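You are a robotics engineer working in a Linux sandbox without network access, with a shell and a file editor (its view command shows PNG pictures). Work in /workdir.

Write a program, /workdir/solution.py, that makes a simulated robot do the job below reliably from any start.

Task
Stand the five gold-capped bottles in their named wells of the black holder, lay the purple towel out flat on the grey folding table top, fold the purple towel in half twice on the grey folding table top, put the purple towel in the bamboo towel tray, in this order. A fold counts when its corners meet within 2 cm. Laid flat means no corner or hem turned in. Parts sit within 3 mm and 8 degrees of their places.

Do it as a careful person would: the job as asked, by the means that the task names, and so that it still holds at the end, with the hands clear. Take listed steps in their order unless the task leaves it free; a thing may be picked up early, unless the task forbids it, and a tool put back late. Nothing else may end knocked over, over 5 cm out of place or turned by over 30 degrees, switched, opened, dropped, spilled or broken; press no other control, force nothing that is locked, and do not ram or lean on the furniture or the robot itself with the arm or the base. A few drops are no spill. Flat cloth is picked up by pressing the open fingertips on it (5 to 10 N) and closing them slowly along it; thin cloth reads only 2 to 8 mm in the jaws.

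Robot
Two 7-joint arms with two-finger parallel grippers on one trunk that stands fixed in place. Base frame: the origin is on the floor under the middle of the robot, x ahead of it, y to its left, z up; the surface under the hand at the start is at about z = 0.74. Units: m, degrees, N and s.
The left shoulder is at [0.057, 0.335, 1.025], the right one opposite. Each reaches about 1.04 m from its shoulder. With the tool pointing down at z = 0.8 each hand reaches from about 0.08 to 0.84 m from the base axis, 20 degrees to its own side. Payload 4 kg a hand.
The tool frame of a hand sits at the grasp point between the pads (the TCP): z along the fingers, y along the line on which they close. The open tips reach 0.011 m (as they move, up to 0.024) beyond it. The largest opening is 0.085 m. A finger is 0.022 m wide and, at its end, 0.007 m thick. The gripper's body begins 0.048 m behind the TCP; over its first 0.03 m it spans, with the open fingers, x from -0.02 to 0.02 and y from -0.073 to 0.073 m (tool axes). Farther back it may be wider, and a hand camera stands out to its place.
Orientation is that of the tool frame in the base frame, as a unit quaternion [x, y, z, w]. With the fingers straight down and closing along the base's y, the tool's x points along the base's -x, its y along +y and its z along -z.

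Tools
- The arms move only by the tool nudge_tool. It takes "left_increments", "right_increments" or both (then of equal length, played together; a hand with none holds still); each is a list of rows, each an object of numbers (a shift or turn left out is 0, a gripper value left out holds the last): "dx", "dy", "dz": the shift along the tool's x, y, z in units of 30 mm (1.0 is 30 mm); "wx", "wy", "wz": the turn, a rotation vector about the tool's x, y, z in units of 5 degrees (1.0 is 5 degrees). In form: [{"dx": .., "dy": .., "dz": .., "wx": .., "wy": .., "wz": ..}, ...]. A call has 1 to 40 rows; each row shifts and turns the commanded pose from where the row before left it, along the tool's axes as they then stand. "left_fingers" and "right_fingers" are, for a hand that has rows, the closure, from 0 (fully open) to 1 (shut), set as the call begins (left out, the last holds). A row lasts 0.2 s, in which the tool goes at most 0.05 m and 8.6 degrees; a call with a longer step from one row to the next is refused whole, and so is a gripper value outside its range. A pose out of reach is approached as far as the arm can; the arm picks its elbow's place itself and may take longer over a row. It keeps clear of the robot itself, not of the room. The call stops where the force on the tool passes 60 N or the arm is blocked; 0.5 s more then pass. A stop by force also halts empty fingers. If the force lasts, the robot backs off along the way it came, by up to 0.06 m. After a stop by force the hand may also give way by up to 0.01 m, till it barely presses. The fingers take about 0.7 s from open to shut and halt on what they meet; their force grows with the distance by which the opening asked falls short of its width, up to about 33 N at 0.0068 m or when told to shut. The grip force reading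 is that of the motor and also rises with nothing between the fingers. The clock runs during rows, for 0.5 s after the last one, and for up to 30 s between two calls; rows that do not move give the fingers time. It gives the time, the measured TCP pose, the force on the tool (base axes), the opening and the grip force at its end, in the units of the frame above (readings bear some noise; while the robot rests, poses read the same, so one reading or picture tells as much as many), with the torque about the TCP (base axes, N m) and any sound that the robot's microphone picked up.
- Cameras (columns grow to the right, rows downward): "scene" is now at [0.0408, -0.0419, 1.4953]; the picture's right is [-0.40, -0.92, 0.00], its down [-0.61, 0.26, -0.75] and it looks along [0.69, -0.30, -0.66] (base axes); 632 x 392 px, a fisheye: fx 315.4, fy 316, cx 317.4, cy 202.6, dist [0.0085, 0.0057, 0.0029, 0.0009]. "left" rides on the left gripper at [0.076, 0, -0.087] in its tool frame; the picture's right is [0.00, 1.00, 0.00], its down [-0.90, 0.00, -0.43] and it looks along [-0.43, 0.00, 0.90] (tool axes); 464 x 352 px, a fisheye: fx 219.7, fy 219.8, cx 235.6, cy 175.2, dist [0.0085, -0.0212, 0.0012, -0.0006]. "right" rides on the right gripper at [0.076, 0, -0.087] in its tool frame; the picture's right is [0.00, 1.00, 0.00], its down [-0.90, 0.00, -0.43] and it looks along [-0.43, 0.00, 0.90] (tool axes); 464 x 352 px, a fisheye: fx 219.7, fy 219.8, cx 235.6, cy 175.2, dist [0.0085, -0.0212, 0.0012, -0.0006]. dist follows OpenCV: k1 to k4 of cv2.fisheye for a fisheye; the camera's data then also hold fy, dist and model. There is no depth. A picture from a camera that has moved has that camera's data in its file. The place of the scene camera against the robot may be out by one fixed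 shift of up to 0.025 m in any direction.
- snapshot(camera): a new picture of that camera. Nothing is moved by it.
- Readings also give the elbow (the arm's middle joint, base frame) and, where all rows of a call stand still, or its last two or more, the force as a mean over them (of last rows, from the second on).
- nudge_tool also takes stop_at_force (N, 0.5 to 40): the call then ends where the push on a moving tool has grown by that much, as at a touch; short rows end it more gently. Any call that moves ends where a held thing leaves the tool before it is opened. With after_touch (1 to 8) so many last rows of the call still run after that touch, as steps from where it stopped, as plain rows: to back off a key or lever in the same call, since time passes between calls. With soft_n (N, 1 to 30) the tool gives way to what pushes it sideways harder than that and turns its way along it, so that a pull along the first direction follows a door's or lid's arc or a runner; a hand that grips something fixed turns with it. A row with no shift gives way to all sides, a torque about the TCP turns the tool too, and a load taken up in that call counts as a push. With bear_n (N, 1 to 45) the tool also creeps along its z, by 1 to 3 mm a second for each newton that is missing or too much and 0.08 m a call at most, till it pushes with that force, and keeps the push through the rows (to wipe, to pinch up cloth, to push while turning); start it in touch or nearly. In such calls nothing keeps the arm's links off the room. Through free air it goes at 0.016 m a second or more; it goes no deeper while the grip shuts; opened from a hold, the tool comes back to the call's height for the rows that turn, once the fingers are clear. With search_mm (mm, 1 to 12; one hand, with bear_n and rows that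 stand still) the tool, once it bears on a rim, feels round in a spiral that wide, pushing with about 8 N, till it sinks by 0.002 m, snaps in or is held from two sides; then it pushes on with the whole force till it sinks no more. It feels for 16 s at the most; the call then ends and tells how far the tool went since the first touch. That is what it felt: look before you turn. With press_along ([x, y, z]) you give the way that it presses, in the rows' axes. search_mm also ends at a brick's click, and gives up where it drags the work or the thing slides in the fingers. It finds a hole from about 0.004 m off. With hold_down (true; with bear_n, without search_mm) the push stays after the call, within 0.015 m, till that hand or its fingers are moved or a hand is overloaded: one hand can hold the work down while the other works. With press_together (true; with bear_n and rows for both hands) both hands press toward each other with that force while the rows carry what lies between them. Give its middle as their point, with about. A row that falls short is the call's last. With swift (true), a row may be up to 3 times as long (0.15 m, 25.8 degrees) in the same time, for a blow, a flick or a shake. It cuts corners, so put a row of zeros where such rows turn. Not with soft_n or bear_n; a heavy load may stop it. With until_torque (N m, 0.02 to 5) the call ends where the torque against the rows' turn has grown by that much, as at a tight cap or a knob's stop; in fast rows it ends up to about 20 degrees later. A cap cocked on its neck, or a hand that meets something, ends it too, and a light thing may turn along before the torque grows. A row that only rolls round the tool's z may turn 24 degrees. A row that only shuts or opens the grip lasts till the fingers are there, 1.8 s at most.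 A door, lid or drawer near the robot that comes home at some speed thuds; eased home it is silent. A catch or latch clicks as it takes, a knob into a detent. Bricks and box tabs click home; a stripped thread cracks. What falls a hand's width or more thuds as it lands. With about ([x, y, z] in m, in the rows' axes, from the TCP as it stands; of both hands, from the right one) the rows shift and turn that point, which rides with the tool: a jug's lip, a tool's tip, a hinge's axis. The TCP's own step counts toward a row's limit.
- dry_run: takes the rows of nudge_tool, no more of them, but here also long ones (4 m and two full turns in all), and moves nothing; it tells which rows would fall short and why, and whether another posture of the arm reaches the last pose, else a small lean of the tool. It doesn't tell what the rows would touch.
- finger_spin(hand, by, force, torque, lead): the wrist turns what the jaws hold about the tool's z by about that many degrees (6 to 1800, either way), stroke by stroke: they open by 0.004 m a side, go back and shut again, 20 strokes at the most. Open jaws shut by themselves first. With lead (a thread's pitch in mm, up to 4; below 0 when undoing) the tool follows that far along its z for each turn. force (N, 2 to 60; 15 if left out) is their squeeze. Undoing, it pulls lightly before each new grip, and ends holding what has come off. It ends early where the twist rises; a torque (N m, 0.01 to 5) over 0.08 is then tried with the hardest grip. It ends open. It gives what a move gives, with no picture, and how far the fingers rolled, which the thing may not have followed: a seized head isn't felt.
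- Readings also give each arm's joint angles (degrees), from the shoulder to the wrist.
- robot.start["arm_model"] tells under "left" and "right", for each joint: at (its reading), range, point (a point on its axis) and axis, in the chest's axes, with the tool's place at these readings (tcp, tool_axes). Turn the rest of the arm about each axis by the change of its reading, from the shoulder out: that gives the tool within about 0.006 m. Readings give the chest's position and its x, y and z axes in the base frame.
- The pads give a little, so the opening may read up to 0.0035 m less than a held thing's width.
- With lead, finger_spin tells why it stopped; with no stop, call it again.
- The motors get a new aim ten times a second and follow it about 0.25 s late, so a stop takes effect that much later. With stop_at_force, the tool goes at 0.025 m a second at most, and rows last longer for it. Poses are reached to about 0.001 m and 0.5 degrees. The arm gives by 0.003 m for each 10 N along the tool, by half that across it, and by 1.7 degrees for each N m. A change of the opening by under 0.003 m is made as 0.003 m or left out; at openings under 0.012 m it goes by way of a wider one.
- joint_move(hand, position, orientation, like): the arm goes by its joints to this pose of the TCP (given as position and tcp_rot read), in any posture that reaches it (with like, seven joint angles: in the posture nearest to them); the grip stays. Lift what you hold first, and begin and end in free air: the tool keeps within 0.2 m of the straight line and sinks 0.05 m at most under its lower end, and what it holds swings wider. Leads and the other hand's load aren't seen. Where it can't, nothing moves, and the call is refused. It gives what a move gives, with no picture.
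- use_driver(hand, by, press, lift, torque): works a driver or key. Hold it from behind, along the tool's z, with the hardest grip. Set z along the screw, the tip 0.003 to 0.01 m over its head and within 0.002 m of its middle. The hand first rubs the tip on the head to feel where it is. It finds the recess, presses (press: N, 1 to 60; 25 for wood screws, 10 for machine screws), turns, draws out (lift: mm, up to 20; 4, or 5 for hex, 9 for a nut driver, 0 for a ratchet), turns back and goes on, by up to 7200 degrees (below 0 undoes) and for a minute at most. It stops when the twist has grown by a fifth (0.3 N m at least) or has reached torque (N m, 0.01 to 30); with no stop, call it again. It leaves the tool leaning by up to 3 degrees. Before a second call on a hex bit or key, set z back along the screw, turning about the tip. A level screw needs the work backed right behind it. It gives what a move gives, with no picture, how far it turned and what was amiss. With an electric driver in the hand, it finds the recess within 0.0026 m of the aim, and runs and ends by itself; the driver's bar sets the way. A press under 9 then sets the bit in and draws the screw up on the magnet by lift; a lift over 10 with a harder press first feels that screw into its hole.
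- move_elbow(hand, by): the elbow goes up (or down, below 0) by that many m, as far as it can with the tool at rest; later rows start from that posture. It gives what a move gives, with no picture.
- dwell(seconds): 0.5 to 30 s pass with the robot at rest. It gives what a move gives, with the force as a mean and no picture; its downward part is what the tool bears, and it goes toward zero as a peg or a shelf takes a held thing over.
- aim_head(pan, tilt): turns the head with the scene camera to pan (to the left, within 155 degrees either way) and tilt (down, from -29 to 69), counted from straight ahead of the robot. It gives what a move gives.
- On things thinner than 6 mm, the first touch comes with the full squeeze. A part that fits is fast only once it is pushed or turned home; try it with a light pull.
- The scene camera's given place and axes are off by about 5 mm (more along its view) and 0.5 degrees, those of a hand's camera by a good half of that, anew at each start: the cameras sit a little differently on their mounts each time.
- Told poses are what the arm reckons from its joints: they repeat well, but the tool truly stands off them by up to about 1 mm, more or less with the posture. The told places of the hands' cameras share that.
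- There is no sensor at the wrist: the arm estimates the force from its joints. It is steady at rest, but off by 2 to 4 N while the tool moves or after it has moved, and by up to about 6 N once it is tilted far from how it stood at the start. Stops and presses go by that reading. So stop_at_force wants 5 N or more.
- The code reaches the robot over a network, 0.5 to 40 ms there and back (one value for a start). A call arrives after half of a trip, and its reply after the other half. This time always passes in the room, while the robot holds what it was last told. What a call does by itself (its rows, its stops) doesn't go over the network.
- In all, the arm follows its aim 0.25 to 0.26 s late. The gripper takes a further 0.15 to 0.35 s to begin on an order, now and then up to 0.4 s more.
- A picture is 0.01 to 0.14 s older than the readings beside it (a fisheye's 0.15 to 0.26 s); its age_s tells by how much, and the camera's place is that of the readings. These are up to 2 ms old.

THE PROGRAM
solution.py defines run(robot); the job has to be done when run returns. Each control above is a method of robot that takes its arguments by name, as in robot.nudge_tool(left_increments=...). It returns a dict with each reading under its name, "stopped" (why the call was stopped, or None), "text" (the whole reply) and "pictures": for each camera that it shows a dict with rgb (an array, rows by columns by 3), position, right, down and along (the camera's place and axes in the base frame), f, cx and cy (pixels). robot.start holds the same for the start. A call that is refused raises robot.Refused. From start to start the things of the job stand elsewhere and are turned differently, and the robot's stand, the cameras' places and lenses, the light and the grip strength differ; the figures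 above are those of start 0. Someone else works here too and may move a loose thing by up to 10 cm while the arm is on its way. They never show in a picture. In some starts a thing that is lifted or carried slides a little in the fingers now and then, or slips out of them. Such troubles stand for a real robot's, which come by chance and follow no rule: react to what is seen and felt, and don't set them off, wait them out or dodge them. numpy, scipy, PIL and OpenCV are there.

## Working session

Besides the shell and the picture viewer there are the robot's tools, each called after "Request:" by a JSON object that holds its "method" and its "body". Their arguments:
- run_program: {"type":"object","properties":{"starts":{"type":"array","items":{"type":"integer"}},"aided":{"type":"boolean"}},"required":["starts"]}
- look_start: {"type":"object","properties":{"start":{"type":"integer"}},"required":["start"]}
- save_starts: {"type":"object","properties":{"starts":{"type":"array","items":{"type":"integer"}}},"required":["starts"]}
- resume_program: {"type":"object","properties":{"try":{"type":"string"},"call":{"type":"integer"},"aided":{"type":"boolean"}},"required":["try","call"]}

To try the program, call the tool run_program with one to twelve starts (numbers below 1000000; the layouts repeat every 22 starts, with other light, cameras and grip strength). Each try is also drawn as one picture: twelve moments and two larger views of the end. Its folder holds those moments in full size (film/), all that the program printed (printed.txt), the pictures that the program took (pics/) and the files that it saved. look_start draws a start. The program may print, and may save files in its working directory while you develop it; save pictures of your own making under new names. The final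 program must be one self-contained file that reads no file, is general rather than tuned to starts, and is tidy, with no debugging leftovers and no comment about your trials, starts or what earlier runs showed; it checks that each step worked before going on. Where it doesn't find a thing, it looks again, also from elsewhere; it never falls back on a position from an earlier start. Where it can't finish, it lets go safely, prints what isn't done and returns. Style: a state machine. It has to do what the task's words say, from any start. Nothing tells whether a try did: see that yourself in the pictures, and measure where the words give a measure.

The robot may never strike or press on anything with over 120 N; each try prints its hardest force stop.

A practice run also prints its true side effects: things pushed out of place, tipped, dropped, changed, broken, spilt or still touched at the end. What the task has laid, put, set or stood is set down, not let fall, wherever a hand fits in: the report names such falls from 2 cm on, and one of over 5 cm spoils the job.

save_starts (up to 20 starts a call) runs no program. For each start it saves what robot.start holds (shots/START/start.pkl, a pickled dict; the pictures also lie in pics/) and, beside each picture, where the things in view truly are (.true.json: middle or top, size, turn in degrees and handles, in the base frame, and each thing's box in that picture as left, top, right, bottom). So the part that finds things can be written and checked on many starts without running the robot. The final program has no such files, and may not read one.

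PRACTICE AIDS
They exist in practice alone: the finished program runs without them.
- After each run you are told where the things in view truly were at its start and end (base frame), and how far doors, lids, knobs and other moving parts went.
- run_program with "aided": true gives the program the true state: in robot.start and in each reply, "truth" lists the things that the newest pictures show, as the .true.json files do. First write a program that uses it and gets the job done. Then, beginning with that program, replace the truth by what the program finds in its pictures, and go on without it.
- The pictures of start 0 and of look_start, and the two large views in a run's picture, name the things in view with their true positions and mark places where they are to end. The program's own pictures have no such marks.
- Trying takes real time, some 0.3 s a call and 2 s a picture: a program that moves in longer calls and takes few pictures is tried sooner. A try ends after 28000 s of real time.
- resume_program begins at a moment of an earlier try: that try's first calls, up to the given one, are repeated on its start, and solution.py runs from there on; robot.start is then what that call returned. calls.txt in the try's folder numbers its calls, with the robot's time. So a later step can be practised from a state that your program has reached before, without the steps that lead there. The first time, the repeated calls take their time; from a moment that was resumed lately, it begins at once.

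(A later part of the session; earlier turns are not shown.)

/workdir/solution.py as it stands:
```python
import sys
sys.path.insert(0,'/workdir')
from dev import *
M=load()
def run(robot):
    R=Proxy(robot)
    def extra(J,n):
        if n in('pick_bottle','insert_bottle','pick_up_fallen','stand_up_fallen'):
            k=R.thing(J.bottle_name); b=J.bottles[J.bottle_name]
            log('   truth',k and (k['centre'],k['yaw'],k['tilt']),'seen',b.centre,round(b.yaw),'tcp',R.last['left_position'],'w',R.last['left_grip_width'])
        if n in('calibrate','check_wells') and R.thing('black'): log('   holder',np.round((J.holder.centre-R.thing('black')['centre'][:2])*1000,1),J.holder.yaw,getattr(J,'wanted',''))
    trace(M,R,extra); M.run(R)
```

View /workdir/v/a.jpg

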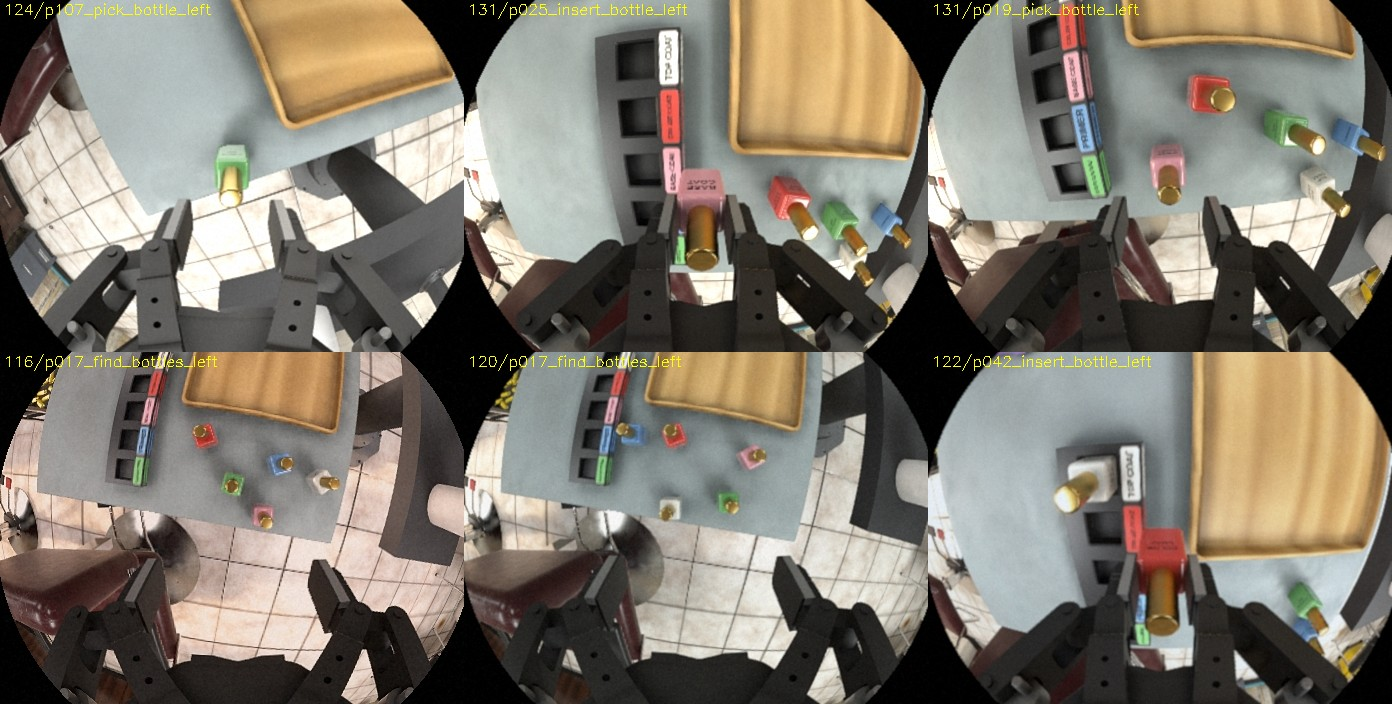

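```bash
cd /workdir; ls; ls src tools; wc -l src/*.py dev.py solution.py lib1.py; cat src/a_base.py
```

```text
__pycache__
build.py
cam.py
counter.txt
dev.py
lib0.py
lib1.py
pics
runs
shots
solution.py
src
start0
tools
v
src:
a_base.py
b_things.py
c_bottles.py
m_job.py

tools:
c1.py
cat.py
h1.py
l1.py
off.py
pk.py
sheet.py
sheet2.py
t1.py
t2.py
t3.py
t4.py
top.py
truths.py
  380 src/a_base.py
  130 src/b_things.py
  133 src/c_bottles.py
  337 src/m_job.py
   67 dev.py
   12 solution.py
  131 lib1.py
 1190 total
"""Stand five bottles in their wells, then spread the towel, fold it twice and put it in the tray.

The program is a state machine (class Job). Every state looks first, acts, and names the next
state; a step that did not work leads back to a look. The left hand's camera does the measuring,
after it has been calibrated on the labels of the holder.

A pose is the vector [x, y, z, yaw, lean_x, lean_y]: the TCP in the base frame, the turn of the
downward tool about the vertical, and the direction and angle by which the fingers lean.
Units are metres, degrees and newtons.
"""
import collections
import copy
import itertools

import cv2
import numpy as np
from scipy import ndimage, optimize
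from scipy.spatial.transform import Rotation

LEFT, RIGHT = "left", "right"
HANDS = (LEFT, RIGHT)
SIDE = {LEFT: 1, RIGHT: -1}

# The robot
SHOULDER = {LEFT: np.array([0.057, 0.335, 1.025]), RIGHT: np.array([0.057, -0.335, 1.025])}
UPPER_ARM, FOREARM, WRIST_TO_TCP = 0.4208, 0.3143, 0.3095
WRIST_NEAREST, WRIST_FARTHEST, WRIST_BEND = 0.275, 0.705, 102.0
YAW_MIDDLE, YAW_SPAN = 140.0, 140.0
FULL_OPENING = 0.0853
CAMERA_ON_TOOL = np.array([0.076, 0.0, -0.087])
CAMERA_SLANT = 25.5
POINTING_DOWN = Rotation.from_quat([0, 1, 0, 0])

# The things
TABLE_Z = 0.74
TABLE_SIZE = np.array([0.58, 1.24])
TRAY_SIZE, TRAY_FLOOR_Z, TRAY_RIM_Z = 0.235, 0.745, 0.762
HOLDER_SIZE, HOLDER_TOP_Z = np.array([0.068, 0.232]), 0.762
WELL_PITCH, WELL_FLOOR_Z = 0.0456, 0.747
LABEL_WIDTH = 0.016
BOTTLE_WIDTH, BODY_HEIGHT, BOTTLE_HEIGHT, CAP_RADIUS = 0.028, 0.04, 0.074, 0.008
TOWEL_SIDE, TOWEL_Z = 0.316, 0.743

# Tints, as the logarithms of red and of blue over green, relative to the table top
BOTTLE_TINTS = {"white": np.array([0.043, -0.043]), "red": np.array([0.62, -0.04]),
                "pink": np.array([0.29, 0.04]), "blue": np.array([-0.19, 0.2]),
                "green": np.array([-0.26, -0.31])}
BAMBOO, PURPLE = np.array([0.25, -0.37]), np.array([0.28, 0.42])

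SQUARE = np.array([[0.5, 0.5], [-0.5, 0.5], [-0.5, -0.5], [0.5, -0.5]])


class Setback(Exception):
    """A step did not go as planned."""


# ---------------------------------------------------------------------------------------------
# Geometry
# ---------------------------------------------------------------------------------------------

def norm(vector):
    return np.linalg.norm(vector, axis=-1)


def unit(vector):
    return vector / np.maximum(norm(vector), 1e-9)[..., None]


def direction(degrees):
    return np.stack([np.cos(np.radians(degrees)), np.sin(np.radians(degrees))], -1)


def heading(vector):
    return np.degrees(np.arctan2(vector[..., 1], vector[..., 0]))


def wrap(degrees, period=360.0):
    return (degrees + period / 2) % period - period / 2


def turned(points, degrees):
    """Plane points turned about the origin."""
    return np.asarray(points) @ direction(np.array([degrees, degrees + 90.0]))


def at_height(points, z):
    points = np.asarray(points, float)
    return np.concatenate([points[..., :2], np.broadcast_to(z, points.shape[:-1])[..., None]], -1)


def pose_at(xy, z, yaw, lean=(0.0, 0.0)):
    return np.array([xy[0], xy[1], z, yaw, lean[0], lean[1]], float)


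def shifted(pose, xy=(0.0, 0.0), z=0.0):
    return pose + pose_at(xy, z, 0.0)


def leaning(lean):
    return Rotation.from_rotvec([lean[1], -lean[0], 0.0], degrees=True)


def rotation_of(pose):
    return leaning(pose[4:]) * Rotation.from_euler("z", pose[3], degrees=True) * POINTING_DOWN


def pose_from(position, rotation, near_yaw):
    axis = rotation.apply([0, 0, 1])
    lean = unit(axis[:2]) * np.degrees(np.arccos(np.clip(-axis[2], -1, 1)))
    yaw = (leaning(lean).inv() * rotation * POINTING_DOWN.inv()).as_rotvec(degrees=True)[2]
    return pose_at(position, position[2], near_yaw + wrap(yaw - near_yaw), lean)


def tool_axis(pose):
    sine, cosine = direction(norm(pose[4:]))[::-1]
    return np.array([*unit(pose[4:]) * sine, -cosine])


def tip_length(opening):
    """How far the fingertips reach beyond the TCP."""
    return np.interp(opening, [0.025, 0.042, 0.051, 0.068, 0.085],
                     [0.024, 0.0222, 0.0208, 0.0168, 0.0107])


def tip_of(pose):
    return pose[:3] + tool_axis(pose) * tip_length(0.0)


def tip_pose(xy, z, yaw, lean=(0.0, 0.0), opening=0.0):
    """The pose that puts the point between the fingertips at xy, z."""
    pose = pose_at(xy, z, yaw, lean)
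    pose[:3] -= tool_axis(pose) * tip_length(opening)
    return pose


def strain(hand, pose):
    """1 where a pose is too far off or bends the wrist too much, -1 where too near, else 0."""
    axis = tool_axis(pose)
    to_wrist = pose[:3] - WRIST_TO_TCP * axis - SHOULDER[hand]
    span = norm(to_wrist)
    if not WRIST_NEAREST < span < WRIST_FARTHEST:
        return 1 if span >= WRIST_FARTHEST else -1
    along = to_wrist / span
    cosine = (FOREARM ** 2 + span ** 2 - UPPER_ARM ** 2) / (2 * FOREARM * span)
    forearm = along * cosine - unit([0, 0, 1] - along * along[2]) * np.sqrt(1 - cosine ** 2)
    return int(forearm @ axis < np.cos(np.radians(WRIST_BEND)))


def within_reach(hand, pose):
    """The pose, leaned about the fingertips as little as the arm needs to reach it."""
    tip = tip_of(pose)
    outward = unit(tip[:2] - SHOULDER[hand][:2])
    while strain(hand, pose) and norm(pose[4:]) < 75:
        lean = pose[4:] + 0.5 * outward * strain(hand, pose)
        pose = tip_pose(tip, tip[2], pose[3], lean)
    return pose


def usable_yaws(hand, yaw, period):
    """The equivalents of a yaw that the wrist can take."""
    middle = SIDE[hand] * YAW_MIDDLE
    options = middle + wrap(yaw - middle, period) + period * np.arange(-2, 3)
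    return [option for option in options if abs(option - middle) <= YAW_SPAN]


def subdivide(paths, step, turn=8.0):
    """Equally many poses for each hand along their waypoints, the first ones left out."""
    legs = [np.diff(path, axis=0) for path in paths.values()]
    sizes = [np.maximum(norm(leg[:, :3]) / step, (abs(leg[:, 3]) + norm(leg[:, 4:])) / turn)
             for leg in legs]
    counts = np.maximum(1, np.ceil(np.max(sizes, 0))).astype(int)
    return {hand: [a + (b - a) * (i + 1) / count
                   for a, b, count in zip(path, path[1:], counts) for i in range(count)]
            for hand, path in paths.items()}


# ---------------------------------------------------------------------------------------------
# Motion
# ---------------------------------------------------------------------------------------------

class Arms:
    """Moves the hands through poses of the base frame and keeps the newest readings."""

    MAX_ROWS = 40

    def __init__(self, robot):
        self.robot = robot
        self.reading = robot.start
        self.pose = {}
        for hand in HANDS:
            roll = self.reading[hand + "_joint angles"][6]
            self.pose[hand] = pose_at((0, 0), 0, SIDE[hand] * (YAW_MIDDLE - roll))
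        self.sync(HANDS)

    def measured(self, hand):
        rotation = Rotation.from_quat(self.reading[hand + "_tcp_rot"])
        return pose_from(self.reading[hand + "_position"], rotation, self.pose[hand][3])

    def opening(self, hand):
        return self.reading[hand + "_grip_width"]

    def sync(self, hands):
        for hand in hands:
            self.pose[hand] = self.measured(hand)

    def rows(self, hand, poses):
        rows = []
        for a, b in zip([self.pose[hand]] + poses, poses):
            back = rotation_of(a).inv()
            shift = back.apply(b[:3] - a[:3]) / 0.03
            turn = (back * rotation_of(b)).as_rotvec(degrees=True) / 5.0
            rows.append(dict(zip(("dx", "dy", "dz", "wx", "wy", "wz"), map(float, [*shift, *turn]))))
        return rows

    def waypoints(self, targets):
        return {hand: [self.pose[hand], *np.atleast_2d(path)] for hand, path in targets.items()}

    def move(self, targets, step=0.045, opening=None, rest=0, lean_freely=False, **options):
        """Go through the waypoints of each hand. Tells whether an awaited touch ended the move."""
        poses = subdivide(self.waypoints(targets), step)
        if lean_freely:
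            eased = {hand: [within_reach(hand, pose) for pose in poses[hand]] for hand in poses}
            poses = subdivide(self.waypoints(eased), 0.049, 8.4)
        poses = {hand: path + path[-1:] * rest for hand, path in poses.items()}
        if opening is not None:
            closure = float(np.clip(1 - opening / FULL_OPENING, 0, 1))
            options.update({hand + "_fingers": closure for hand in poses})
        for first in range(0, max(map(len, poses.values())), self.MAX_ROWS):
            part = {hand: path[first:first + self.MAX_ROWS] for hand, path in poses.items()}
            rows = {hand + "_increments": self.rows(hand, path) for hand, path in part.items()}
            self.reading = self.robot.nudge_tool(**rows, **options)
            self.pose.update({hand: path[-1] for hand, path in part.items()})
            if "short by" in self.reading["text"]:
                self.sync(part)
                raise Setback("a pose was out of reach")
            if self.reading["stopped"]:
                self.sync(part)
                if "stop_at_force" in options and "left the tool" not in self.reading["stopped"]:
                    return True
                raise Setback(self.reading["stopped"])
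        return False

    def shift(self, hands, xy=(0.0, 0.0), z=0.0, **options):
        return self.move({hand: shifted(self.pose[hand], xy, z) for hand in hands}, **options)

    def set_opening(self, hands, opening, **options):
        self.shift(hands, opening=opening, **options)

    def travel(self, targets, clear_z, **options):
        """Go to the targets by way of a height that is clear of the things on the table."""
        paths = {}
        for hand, target in targets.items():
            ends = (self.pose[hand], target)
            paths[hand] = [shifted(end, z=max(0.0, clear_z - end[2])) for end in ends] + [target]
        self.move(paths, lean_freely=True, **options)

    def can_follow(self, targets):
        """Whether the hands could pass through these waypoints."""
        poses = subdivide(self.waypoints(targets), 0.2, 60.0)
        rows = {hand + "_increments": self.rows(hand, path) for hand, path in poses.items()}
        try:
            reply = self.robot.dry_run(**rows)
        except self.robot.Refused:
            return False
        return not any("would fall short" in key for key in reply)


# ---------------------------------------------------------------------------------------------
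# Pictures
# ---------------------------------------------------------------------------------------------

class Grid:
    """A level raster in the base frame: rows run along x, columns along y."""

    def __init__(self, centre, size, cell):
        self.cell = cell
        self.shape = tuple(np.round(np.broadcast_to(size, 2) / cell).astype(int))
        self.origin = np.asarray(centre)[:2] - (np.array(self.shape) - 1) * cell / 2
        self.points = self.place(np.stack(np.indices(self.shape), -1))

    def place(self, index):
        return self.origin + np.asarray(index) * self.cell

    def best(self, score):
        return self.place(np.unravel_index(np.argmax(score), self.shape))

    def read(self, image, points):
        index = np.moveaxis((points - self.origin) / self.cell, -1, 0)
        return ndimage.map_coordinates(image, index, order=1, output=float, mode="nearest")


class Box:
    """A level rectangle."""

    def __init__(self, centre, yaw, size):
        self.centre, self.yaw, self.size = np.array(centre[:2]), yaw, np.broadcast_to(size, 2)

    def place(self, local):
        return self.centre + turned(local, self.yaw)

    def local(self, points):
        return turned(points[..., :2] - self.centre, -self.yaw)

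    def distance(self, points):
        """How far points lie outside; negative within."""
        return (abs(self.local(points)) - self.size / 2).max(-1)

    def corners(self):
        return self.place(SQUARE * self.size)


class View:
    """A fisheye picture with its camera. mount corrects the camera's told place and axes."""

    def __init__(self, picture, mount=np.zeros(6)):
        self.picture = picture
        axes = np.array([picture[key] for key in ("right", "down", "along")])
        self.position = picture["position"] + mount[:3] @ axes
        self.axes = Rotation.from_rotvec(mount[3:]).as_matrix() @ axes
        self.image = picture["rgb"]

    def rays(self, points):
        """The directions of points of the room, in the camera's axes."""
        return unit((points - self.position) @ self.axes.T)

    def hits(self, rays, z):
        """Where rays meet the level z."""
        along = rays @ self.axes
        reach = (z - self.position[2]) / np.minimum(along[..., 2], -1e-3)
        return self.position[:2] + along[..., :2] * reach[..., None]

    def pixels(self, points):
        x, y, z = np.moveaxis(self.rays(points), -1, 0)
        radius = np.maximum(np.hypot(x, y), 1e-9)
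        angle = np.arctan2(radius, z)
        scale = angle * np.polyval([*self.picture["dist"][::-1], 1.0], angle ** 2) / radius
        return np.stack([self.picture["cx"] + self.picture["f"] * x * scale,
                         self.picture["cy"] + self.picture["fy"] * y * scale], -1)

    def pixel_rays(self):
        """The ray of every pixel; the slight distortion is left out."""
        rows, columns = np.indices(self.image.shape[:2])
        plane = np.stack([(columns - self.picture["cx"]) / self.picture["f"],
                          (rows - self.picture["cy"]) / self.picture["fy"]], -1)
        angle = norm(plane)[..., None]
        return np.concatenate([unit(plane) * np.sin(angle), np.cos(angle)], -1)

    def sample(self, image, points, z):
        """The values that an image of this view has at a sheet of points on the level z."""
        pixels = self.pixels(at_height(points, z)).astype(np.float32)
        return cv2.remap(image.astype(np.float32), pixels[..., 0], pixels[..., 1], cv2.INTER_CUBIC)

    def balance(self, table):
        """Express brightness and tint relative to the table top, whatever the light."""
        spots = table.place(Grid((0, 0), table.size - 0.06, 0.01).points)
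        colours = self.sample(self.image, spots, TABLE_Z).reshape(-1, 3)
        grey = (colours.min(1) > 60) & (colours.max(1) < 1.35 * colours.min(1))
        reference = np.median(colours[grey], 0) if grey.sum() > 30 else np.full(3, 150.0)
        self.colour = self.image / reference
        logs = np.log(self.colour + 0.03)
        self.brightness = logs.mean(-1)
        self.tint = logs[..., [0, 2]] - logs[..., [1]]
        return self

    def like_table(self):
        tint = cv2.GaussianBlur(self.tint, (0, 0), 1.0)
        return (norm(tint) < 0.045) & (abs(self.brightness) < 0.45)

    def likeness(self, tint, hue_range=25.0):
        """0 at the table's tint and at other hues, 1 at the given tint."""
        same_hue = abs(wrap(heading(self.tint) - heading(tint))) < hue_range
        return np.where(same_hue, self.tint @ tint / (tint @ tint), 0.0)


def viewpoint(xy, height, yaw, ahead=15.0):
    """The pose that has the hand's camera straight over xy, which shows above the fingers."""
    lean = direction(yaw + 180.0) * (CAMERA_SLANT - ahead)
    pose = pose_at(xy, TABLE_Z + height, yaw, lean)
    pose[:3] -= rotation_of(pose).apply(CAMERA_ON_TOOL)
    return pose
```

```bash
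cd /workdir; cat src/m_job.py; cat dev.py solution.py
```

```text
# ---------------------------------------------------------------------------------------------
# The job
# ---------------------------------------------------------------------------------------------

CLEAR_Z = 0.88          # a TCP this high passes over everything on the table
GRASP_HEIGHT = 0.052    # of the TCP over the foot of a standing bottle
BOTTLE_OPENING = 0.046
MAX_VISITS = 30


def swept(waypoints):
    return np.concatenate([np.linspace(a, b, 30) for a, b in zip(waypoints, waypoints[1:])])


class Job:
    """The states. Each one returns the next, or None at the end."""

    def __init__(self, robot):
        self.robot = robot
        self.arms = Arms(robot)
        self.mount = np.zeros(6)
        self.table = self.tray = self.holder = self.wells = None
        self.bottles, self.bottle_name = {}, None
        self.undone = ["bottles in their wells", "towel laid flat", "first fold", "second fold",
                       "towel in the tray"]
        self.resume = self.survey

    def run(self, state):
        visits = collections.Counter()
        while state and visits[state] < MAX_VISITS:
            visits[state] += 1
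            try:
                state = state()
            except (Setback, self.robot.Refused) as trouble:
                print(f"{state.__name__}: {trouble}")
                state = self.recover
        self.finish()

    def done(self, step):
        if step in self.undone:
            self.undone.remove(step)

    # --- Looking -----------------------------------------------------------------------------

    def park(self, hands):
        """Take the hands aside, out of the way of the cameras and of each other."""
        left_y = self.table.corners()[:, 1].max() if self.table else self.arms.pose[LEFT][1] + 0.05
        sides = {LEFT: left_y, RIGHT: -0.64}
        aside = {hand: pose_at((0.36, sides[hand]), 1.02, SIDE[hand] * YAW_MIDDLE) for hand in hands}
        if any(norm(aside[hand] - self.arms.pose[hand]) > 0.02 for hand in hands):
            self.arms.travel(aside, CLEAR_Z + 0.05)

    def scene(self):
        view = View(self.robot.snapshot(camera="scene")["pictures"]["scene"])
        return view.balance(self.table) if self.table else view

    def picture(self, hand=LEFT):
        picture = self.robot.snapshot(camera=hand)["pictures"][hand]
        return View(picture, self.mount * (hand == LEFT)).balance(self.table)

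    def look_from(self, xy, height, yaw, opening=FULL_OPENING):
        self.arms.travel({LEFT: viewpoint(xy, height, yaw)}, CLEAR_Z, opening=opening, rest=2)
        return self.picture()

    def locate_holder(self, view):
        """Measure the holder in this view, where it was or anywhere else."""
        holder, _ = fit_holder([view], self.holder, self.mount)
        if holder is None or read_labels(view, holder) != self.wells:
            guess = find_holder(view, self.table)
            holder = guess and fit_holder([view], guess, self.mount)[0]
        if holder is None or read_labels(view, holder) != self.wells:
            return False
        self.holder = holder
        return True

    # --- Getting ready -----------------------------------------------------------------------

    def survey(self):
        self.park(HANDS)
        for pan, tilt in ((-15, 52), (-30, 58), (0, 48), (-40, 50), (15, 55)):
            self.robot.aim_head(pan=pan, tilt=tilt)
            view = self.scene()
            self.table = find_table(view)
            if self.table:
                view.balance(self.table)
                self.tray, self.holder = find_tray(view, self.table), find_holder(view, self.table)
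                if self.tray and self.holder:
                    self.overview = view
                    return self.calibrate
        print("The table with the tray and the holder is not to be seen.")
        return None

    def calibrate(self):
        """Find the holder and the error of the camera's mount from views of unlike direction."""
        views = [self.look_from(self.holder.centre, 0.36, 180)]
        holder = find_holder(views[0], self.table)
        if holder is None:
            raise Setback("the holder is not where it was seen")
        for along, yaw in ((0.09, 180), (-0.09, 180), (-0.03, 90), (0.0, 10)):
            views.append(self.look_from(holder.place((0, along)), 0.21, yaw))
        holder, mount = fit_holder(views, holder, self.mount, calibrate=True)
        self.wells = holder and read_labels(place_camera(views[-1], mount), holder)
        if not self.wells:
            raise Setback("the views of the holder do not agree")
        self.holder, self.mount = holder, mount
        return self.check_wells

    # --- Bottles -----------------------------------------------------------------------------

    def check_wells(self):
        self.resume = self.check_wells
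        for height in (0.22, 0.42, 0.22):
            view = self.look_from(self.holder.place((-0.04, 0)), height, 180)
            expected = self.holder.centre
            if self.locate_holder(view) and height < 0.3 and norm(self.holder.centre - expected) < 0.03:
                break
        else:
            return self.survey
        finder = BottleFinder(view, self.table, self.holder)
        self.wanted = []
        for name, index in self.wells.items():
            place = Bottle(well_centre(self.holder, index), self.holder.yaw, WELL_FLOOR_Z)
            bottle = finder.near(name, place)
            if bottle is None or norm(bottle.centre - place.centre) > 0.005:
                self.wanted.append(name)
        if self.wanted:
            return self.find_bottles
        self.done("bottles in their wells")
        return self.look_at_towel

    def find_bottles(self):
        """Look over the table, from the holder outward, till all loose bottles are found."""
        spots = [self.holder.place((-0.17, 0.07)), self.holder.place((0.05, 0.0)), self.tray.centre,
                 self.spare_spot()]
        if self.bottle_name in self.wanted:
            spots.insert(1, self.bottles[self.bottle_name].centre)
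        self.bottles, self.bottle_name = {}, None
        for spot in spots:
            finder = BottleFinder(self.look_from(spot, 0.33, 100), self.table, self.holder)
            for name in set(self.wanted) - set(self.bottles):
                bottle = finder.search(name)
                if bottle:
                    self.bottles[name] = bottle
            if len(self.bottles) == len(self.wanted):
                break
        if not self.bottles:
            print("Not found:", ", ".join(self.wanted), "bottle")
            return self.look_at_towel
        self.bottle_name = min(self.bottles, key=lambda name: (
            self.bottles[name].lying, self.in_the_way(name),
            self.holder.distance(self.bottles[name].centre)))
        return self.pick_up_fallen if self.bottles[self.bottle_name].lying else self.pick_bottle

    def route(self, name):
        """From a bottle to the front of its well and into it."""
        well = well_centre(self.holder, self.wells[name])
        return [self.bottles[name].centre, well - 0.05 * direction(self.holder.yaw), well]

    def gap_to_others(self, name, points):
        gaps = [other.distance(points).min() for key, other in self.bottles.items() if key != name]
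        for key in set(self.wells) - set(self.wanted):
            gaps.append(norm(points - well_centre(self.holder, self.wells[key])).min())
        return min(gaps, default=1.0)

    def in_the_way(self, name):
        return self.gap_to_others(name, swept(self.route(name))) < 0.039

    def bottle_grasp(self, name, yaws, z):
        """Of the grasps at these yaws, the one with room for the fingers and the least lean."""
        bottle, options = self.bottles[name], []
        for yaw, lean in itertools.product(yaws, np.arange(-30, 31, 3)):
            pose = pose_at(bottle.centre, z, yaw, direction(yaw) * lean)
            if not strain(LEFT, pose):
                jaws = swept([bottle.centre + 0.045 * side * direction(yaw + 90) for side in (1, -1)])
                room = min(self.gap_to_others(name, jaws), 0.04)
                options.append((abs(lean) + abs(yaw - YAW_MIDDLE) / 20 - 1000 * room, len(options), pose))
        if not options:
            raise Setback(f"the {name} bottle is out of reach")
        return min(options)[2]

    def hover_over_bottle(self, grasp_height, period):
        """Measure the chosen bottle from just above it, and give the pose for its grasp."""
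        name = self.bottle_name
        bottle = self.bottles[name]
        z = bottle.foot_z + grasp_height
        grasp = self.bottle_grasp(name, usable_yaws(LEFT, bottle.yaw, period), z)
        hover = shifted(grasp, z=bottle.foot_z + 0.11 - z)
        self.arms.travel({LEFT: hover}, CLEAR_Z, opening=BOTTLE_OPENING, rest=2)
        bottle = BottleFinder(self.picture(), self.table, self.holder).near(name, bottle)
        if bottle is None:
            raise Setback(f"the {name} bottle is not where it was seen")
        self.bottles[name] = bottle
        grasp = self.bottle_grasp(name, [grasp[3] + wrap(bottle.yaw - grasp[3], period)], z)
        self.arms.move({LEFT: shifted(grasp, z=hover[2] - z)})
        return grasp

    def close_on_bottle(self):
        self.arms.set_opening([LEFT], 0.0)
        if not self.holds_bottle():
            self.arms.set_opening([LEFT], BOTTLE_OPENING)
            raise Setback("the jaws did not close on the bottle's sides")

    def holds_bottle(self):
        return abs(self.arms.opening(LEFT) - BOTTLE_WIDTH) < 0.002

    def pick_bottle(self):
        grasp = self.hover_over_bottle(GRASP_HEIGHT, 90)
        if self.arms.move({LEFT: grasp}, step=0.01, stop_at_force=8):
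            raise Setback("the fingers met something above the bottle")
        self.arms.pose[LEFT] = grasp
        self.close_on_bottle()
        return self.insert_bottle

    def over_well(self, grasp, foot_z):
        """The pose that holds the grasped bottle square over its well, jaws across the row."""
        index = self.wells[self.bottle_name]
        yaws = usable_yaws(LEFT, self.holder.yaw + 90, 180)
        yaw = min(yaws, key=lambda option: abs(option - grasp[3]))
        return pose_at(well_centre(self.holder, index), foot_z + GRASP_HEIGHT, yaw,
                       turned(grasp[4:], yaw - grasp[3]))

    def insert_bottle(self):
        name, arms = self.bottle_name, self.arms
        grasp = arms.pose[LEFT]
        low = self.bottles[name].foot_z == TABLE_Z and not self.in_the_way(name)
        foot_z = TABLE_Z + (BODY_HEIGHT + 0.007 if low else BOTTLE_HEIGHT + 0.018)
        above = self.over_well(grasp, foot_z)
        front = shifted(above, self.route(name)[1] - above[:2])
        arms.move({LEFT: shifted(grasp, z=above[2] - grasp[2])}, step=0.015)
        arms.move({LEFT: front}, step=0.025, lean_freely=True, rest=2)
        holder, _ = fit_holder([self.picture()], self.holder, self.mount)
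        if holder is None or norm(holder.centre - self.holder.centre) > 0.004:
            if not self.locate_holder(self.look_from(self.holder.centre, 0.3, above[3], None)):
                raise Setback("the holder is not where it was seen")
            above = self.over_well(grasp, TABLE_Z + BOTTLE_HEIGHT + 0.018)
        arms.move({LEFT: above}, step=0.025)
        arms.move({LEFT: self.over_well(grasp, HOLDER_TOP_Z + 0.012)}, step=0.012)
        seated = self.over_well(grasp, WELL_FLOOR_Z - 0.001)
        arms.move({LEFT: seated}, step=0.005, stop_at_force=10)
        if arms.measured(LEFT)[2] > seated[2] + 0.008:
            arms.shift([LEFT], rest=4, bear_n=12, search_mm=4)
            arms.sync([LEFT])
        if arms.measured(LEFT)[2] > seated[2] + 0.01 or not self.holds_bottle():
            raise Setback(f"the {name} bottle did not go into its well")
        arms.set_opening([LEFT], 0.04)
        arms.shift([LEFT], z=0.055, step=0.02)
        return self.check_wells

    def spare_spot(self):
        """A place on the table with room all round, within easy reach of the left hand."""
        grid, room = free_room(self.overview, self.table)
        return grid.best(10 * np.minimum(room, 0.1) - norm(grid.points - SHOULDER[LEFT][:2]))

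    def set_down(self, pose):
        """Lower what the left hand holds till it rests, let go and draw back."""
        self.arms.move({LEFT: shifted(pose, z=0.018)}, step=0.015)
        self.arms.move({LEFT: shifted(pose, z=-0.008)}, step=0.004, stop_at_force=6)
        self.arms.set_opening([LEFT], BOTTLE_OPENING)
        back = -0.06 * tool_axis(pose)
        self.arms.shift([LEFT], back[:2], back[2], step=0.02)

    def pick_up_fallen(self):
        """Lay a fallen bottle on the spare spot with its cap toward the robot."""
        bottle, spot = self.bottles[self.bottle_name], self.spare_spot()
        if norm(bottle.centre - spot) < 0.03 and abs(wrap(bottle.yaw - 195)) < 15:
            return self.stand_up_fallen
        turn = wrap(195 - bottle.yaw)
        grasp = self.hover_over_bottle(0.027, 180)
        self.arms.move({LEFT: shifted(grasp, z=0.035)}, step=0.015)
        self.arms.move({LEFT: grasp}, step=0.005, stop_at_force=6)
        self.close_on_bottle()
        yaw = min(usable_yaws(LEFT, grasp[3] + turn, 360), default=YAW_MIDDLE,
                  key=lambda option: abs(option - grasp[3]))
        height = self.arms.pose[LEFT][2] - bottle.foot_z
        down = pose_at(spot, TABLE_Z + height, yaw, turned(grasp[4:], yaw - grasp[3]))
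        self.arms.travel({LEFT: shifted(down, z=0.05)}, CLEAR_Z - 0.02, step=0.025)
        self.set_down(within_reach(LEFT, down))
        self.bottles[self.bottle_name] = Bottle(spot, 195, lying=True)
        return self.find_bottles

    def stand_up_fallen(self):
        """Take the bottle slantwise, swing the hand through a right angle and set it on its foot."""
        name, slant = self.bottle_name, 30.0
        view = self.look_from(self.bottles[name].centre, 0.2, 100)
        bottle = BottleFinder(view, self.table, self.holder).near(name, self.bottles[name])
        if bottle is None:
            raise Setback(f"the {name} bottle is not where it was seen")
        yaw = wrap(bottle.yaw - 180)
        grasp = pose_at(bottle.centre - 0.009 * direction(yaw), TABLE_Z + 0.029, yaw,
                        slant * direction(yaw))
        self.arms.travel({LEFT: shifted(grasp, z=0.05)}, CLEAR_Z, opening=BOTTLE_OPENING)
        self.arms.move({LEFT: grasp}, step=0.01, rest=1)
        self.close_on_bottle()
        outward = heading(bottle.centre - SHOULDER[LEFT][:2])
        upright = pose_at(bottle.centre, TABLE_Z + BODY_HEIGHT / 2 + 0.009, outward + 180,
                          (90 - slant) * direction(outward))
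        self.arms.move({LEFT: [shifted(grasp, z=0.04), shifted(upright, z=0.04)]}, step=0.02,
                       lean_freely=True)
        self.set_down(upright)
        return self.find_bottles

    # --- Trouble and the end -----------------------------------------------------------------

    def let_go(self):
        """Put down whatever the hands hold, and lift them clear."""
        arms = self.arms
        arms.shift([LEFT], rest=1)
        arms.sync(HANDS)
        if self.bottle_name and self.holds_bottle():
            pose = arms.pose[LEFT]
            down = within_reach(LEFT, pose_at(self.spare_spot(), TABLE_Z + GRASP_HEIGHT, *pose[3:4], pose[4:]))
            arms.travel({LEFT: shifted(down, z=0.05)}, CLEAR_Z + 0.01, step=0.025)
            self.set_down(down)
        for hand in HANDS:
            if arms.pose[hand][2] < CLEAR_Z:
                arms.move({hand: shifted(arms.pose[hand], z=CLEAR_Z - arms.pose[hand][2])},
                          step=0.02, lean_freely=True)

    def recover(self):
        self.let_go()
        return self.resume

    def finish(self):
        try:
            self.let_go()
            self.park(HANDS)
        except (Setback, self.robot.Refused) as trouble:
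            print("Could not take the hands aside:", trouble)
        print("Not done: " + "; ".join(self.undone) if self.undone else "The job is done.")

    def look_at_towel(self):
        return None


def run(robot):
    job = Job(robot)
    job.run(job.survey)
"""dev-only: a proxy round the robot that logs calls and saves pictures with the truth"""
import os,re,time,pickle,glob,types,sys,traceback
import numpy as np, cv2
m=re.search(r'start(\d+)',os.getcwd()); START=int(m.group(1)) if m else 0
LOG=open('log.txt','a') if m else sys.stdout
def rnd(x):
    if isinstance(x,(np.ndarray,float,np.floating)): return np.round(np.asarray(x,float),4).tolist()
    if isinstance(x,(list,tuple)): return [rnd(v) for v in x]
    if isinstance(x,dict): return {k:rnd(v) for k,v in x.items()}
    return x
def log(*a): print(*map(rnd,a),file=LOG,flush=True)
mm=lambda v: np.round(np.array(v)*1000).astype(int).tolist()
def load():
    src='\n\n'.join(open(f).read() for f in sorted(glob.glob('/workdir/src/*.py')))
    if m: open('program.py','w').write(src)
    M=types.ModuleType('prog'); exec(compile(src,'program.py' if m else '/workdir/build.py','exec'),M.__dict__)
    if not m: open('/workdir/build.py','w').write(src)
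    return M
class Proxy:
    def __init__(s,r):
        s._r=r; s.start=r.start; s.Refused=r.Refused; s.n=0; s.truth={}; s.last=r.start; s.t0=time.time(); s.tag=''; s._take(r.start)
    def _take(s,reply):
        for t in reply.get('truth') or []: s.truth[t['name']]=t
    def thing(s,word):
        for n,t in s.truth.items():
            if n.startswith(word): return t
    def towel(s,tag='',o=(0,0,0)):
        t=s.thing('purple towel')
        if t: log(f'[{s.n}]',tag,'towel',mm(np.array(t['own_corners'])-o),'top',t['top_z'],'open',t['lies_open'])
    def show(s,h,tag=''):
        l=s.last
        log(f'[{s.n} t={l["t"]:.0f} real={time.time()-s.t0:.0f}]',tag,h,l[h+'_position'],'F',l[h+'_force'],'w',l[h+'_grip_width'],'q',[round(x) for x in l[h+'_joint angles']])
    def __getattr__(s,name):
        f=getattr(s._r,name)
        def call(*a,**k):
            try: r=f(*a,**k)
            except s.Refused as e:
                log(f'[{s.n}] REFUSED',name,str(e)[:300]); raise
            s.n+=1; s._take(r)
            if 'left_position' in r: s.last=r
            if name=='snapshot':
                cam=k.get('camera') or a[0]; p=r['pictures'][cam]
                pickle.dump({'pic':p,'truth':list(s.truth.values()),'r':{k:v for k,v in s.last.items() if k not in('pictures','truth')}},open(f'p{s.n:03d}_{s.tag}_{cam}.pkl','wb'))
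            if name!='dry_run':
                short=[l for l in r.get('text','').split('\n') if 'short' in l or 'sound' in l.lower() or 'heard' in l.lower()]
                if r.get('stopped') or short: log(f'[{s.n}] STOP',r.get('stopped'),short)
            return r
        return call
def trace(M,R,extra=None):
    """log every state with the truth"""
    import functools,builtins
    M.__dict__['print']=lambda *a: (log('PRINT',*a),builtins.print(*a))
    def wrapf(n,f):
        @functools.wraps(f)
        def g(self,*a,**k):
            R.tag=n; log(f'[{R.n} t={R.last["t"]:.0f} real={time.time()-R.t0:.0f}] >',n,getattr(self,'bottle_name','') or '')
            try: return f(self,*a,**k)
            except (M.Setback,R.Refused): raise
            except Exception: log(traceback.format_exc()); raise
            finally:
                if extra: extra(self,n)
        return g
    import inspect
    src=inspect.getsource if False else None
    for n in STATES:
        if hasattr(M.Job,n): setattr(M.Job,n,wrapf(n,getattr(M.Job,n)))
STATES='survey calibrate check_wells find_bottles pick_bottle insert_bottle pick_up_fallen stand_up_fallen recover finish look_at_towel shake_out spread tow fold_once check_first_fold fold_twice check_second_fold stow check_tray'.split()
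import sys
sys.path.insert(0,'/workdir')
from dev import *
M=load()
def run(robot):
    R=Proxy(robot)
    def extra(J,n):
        if n in('pick_bottle','insert_bottle','pick_up_fallen','stand_up_fallen'):
            k=R.thing(J.bottle_name); b=J.bottles[J.bottle_name]
            log('   truth',k and (k['centre'],k['yaw'],k['tilt']),'seen',b.centre,round(b.yaw),'tcp',R.last['left_position'],'w',R.last['left_grip_width'])
        if n in('calibrate','check_wells') and R.thing('black'): log('   holder',np.round((J.holder.centre-R.thing('black')['centre'][:2])*1000,1),J.holder.yaw,getattr(J,'wanted',''))
    trace(M,R,extra); M.run(R)
```

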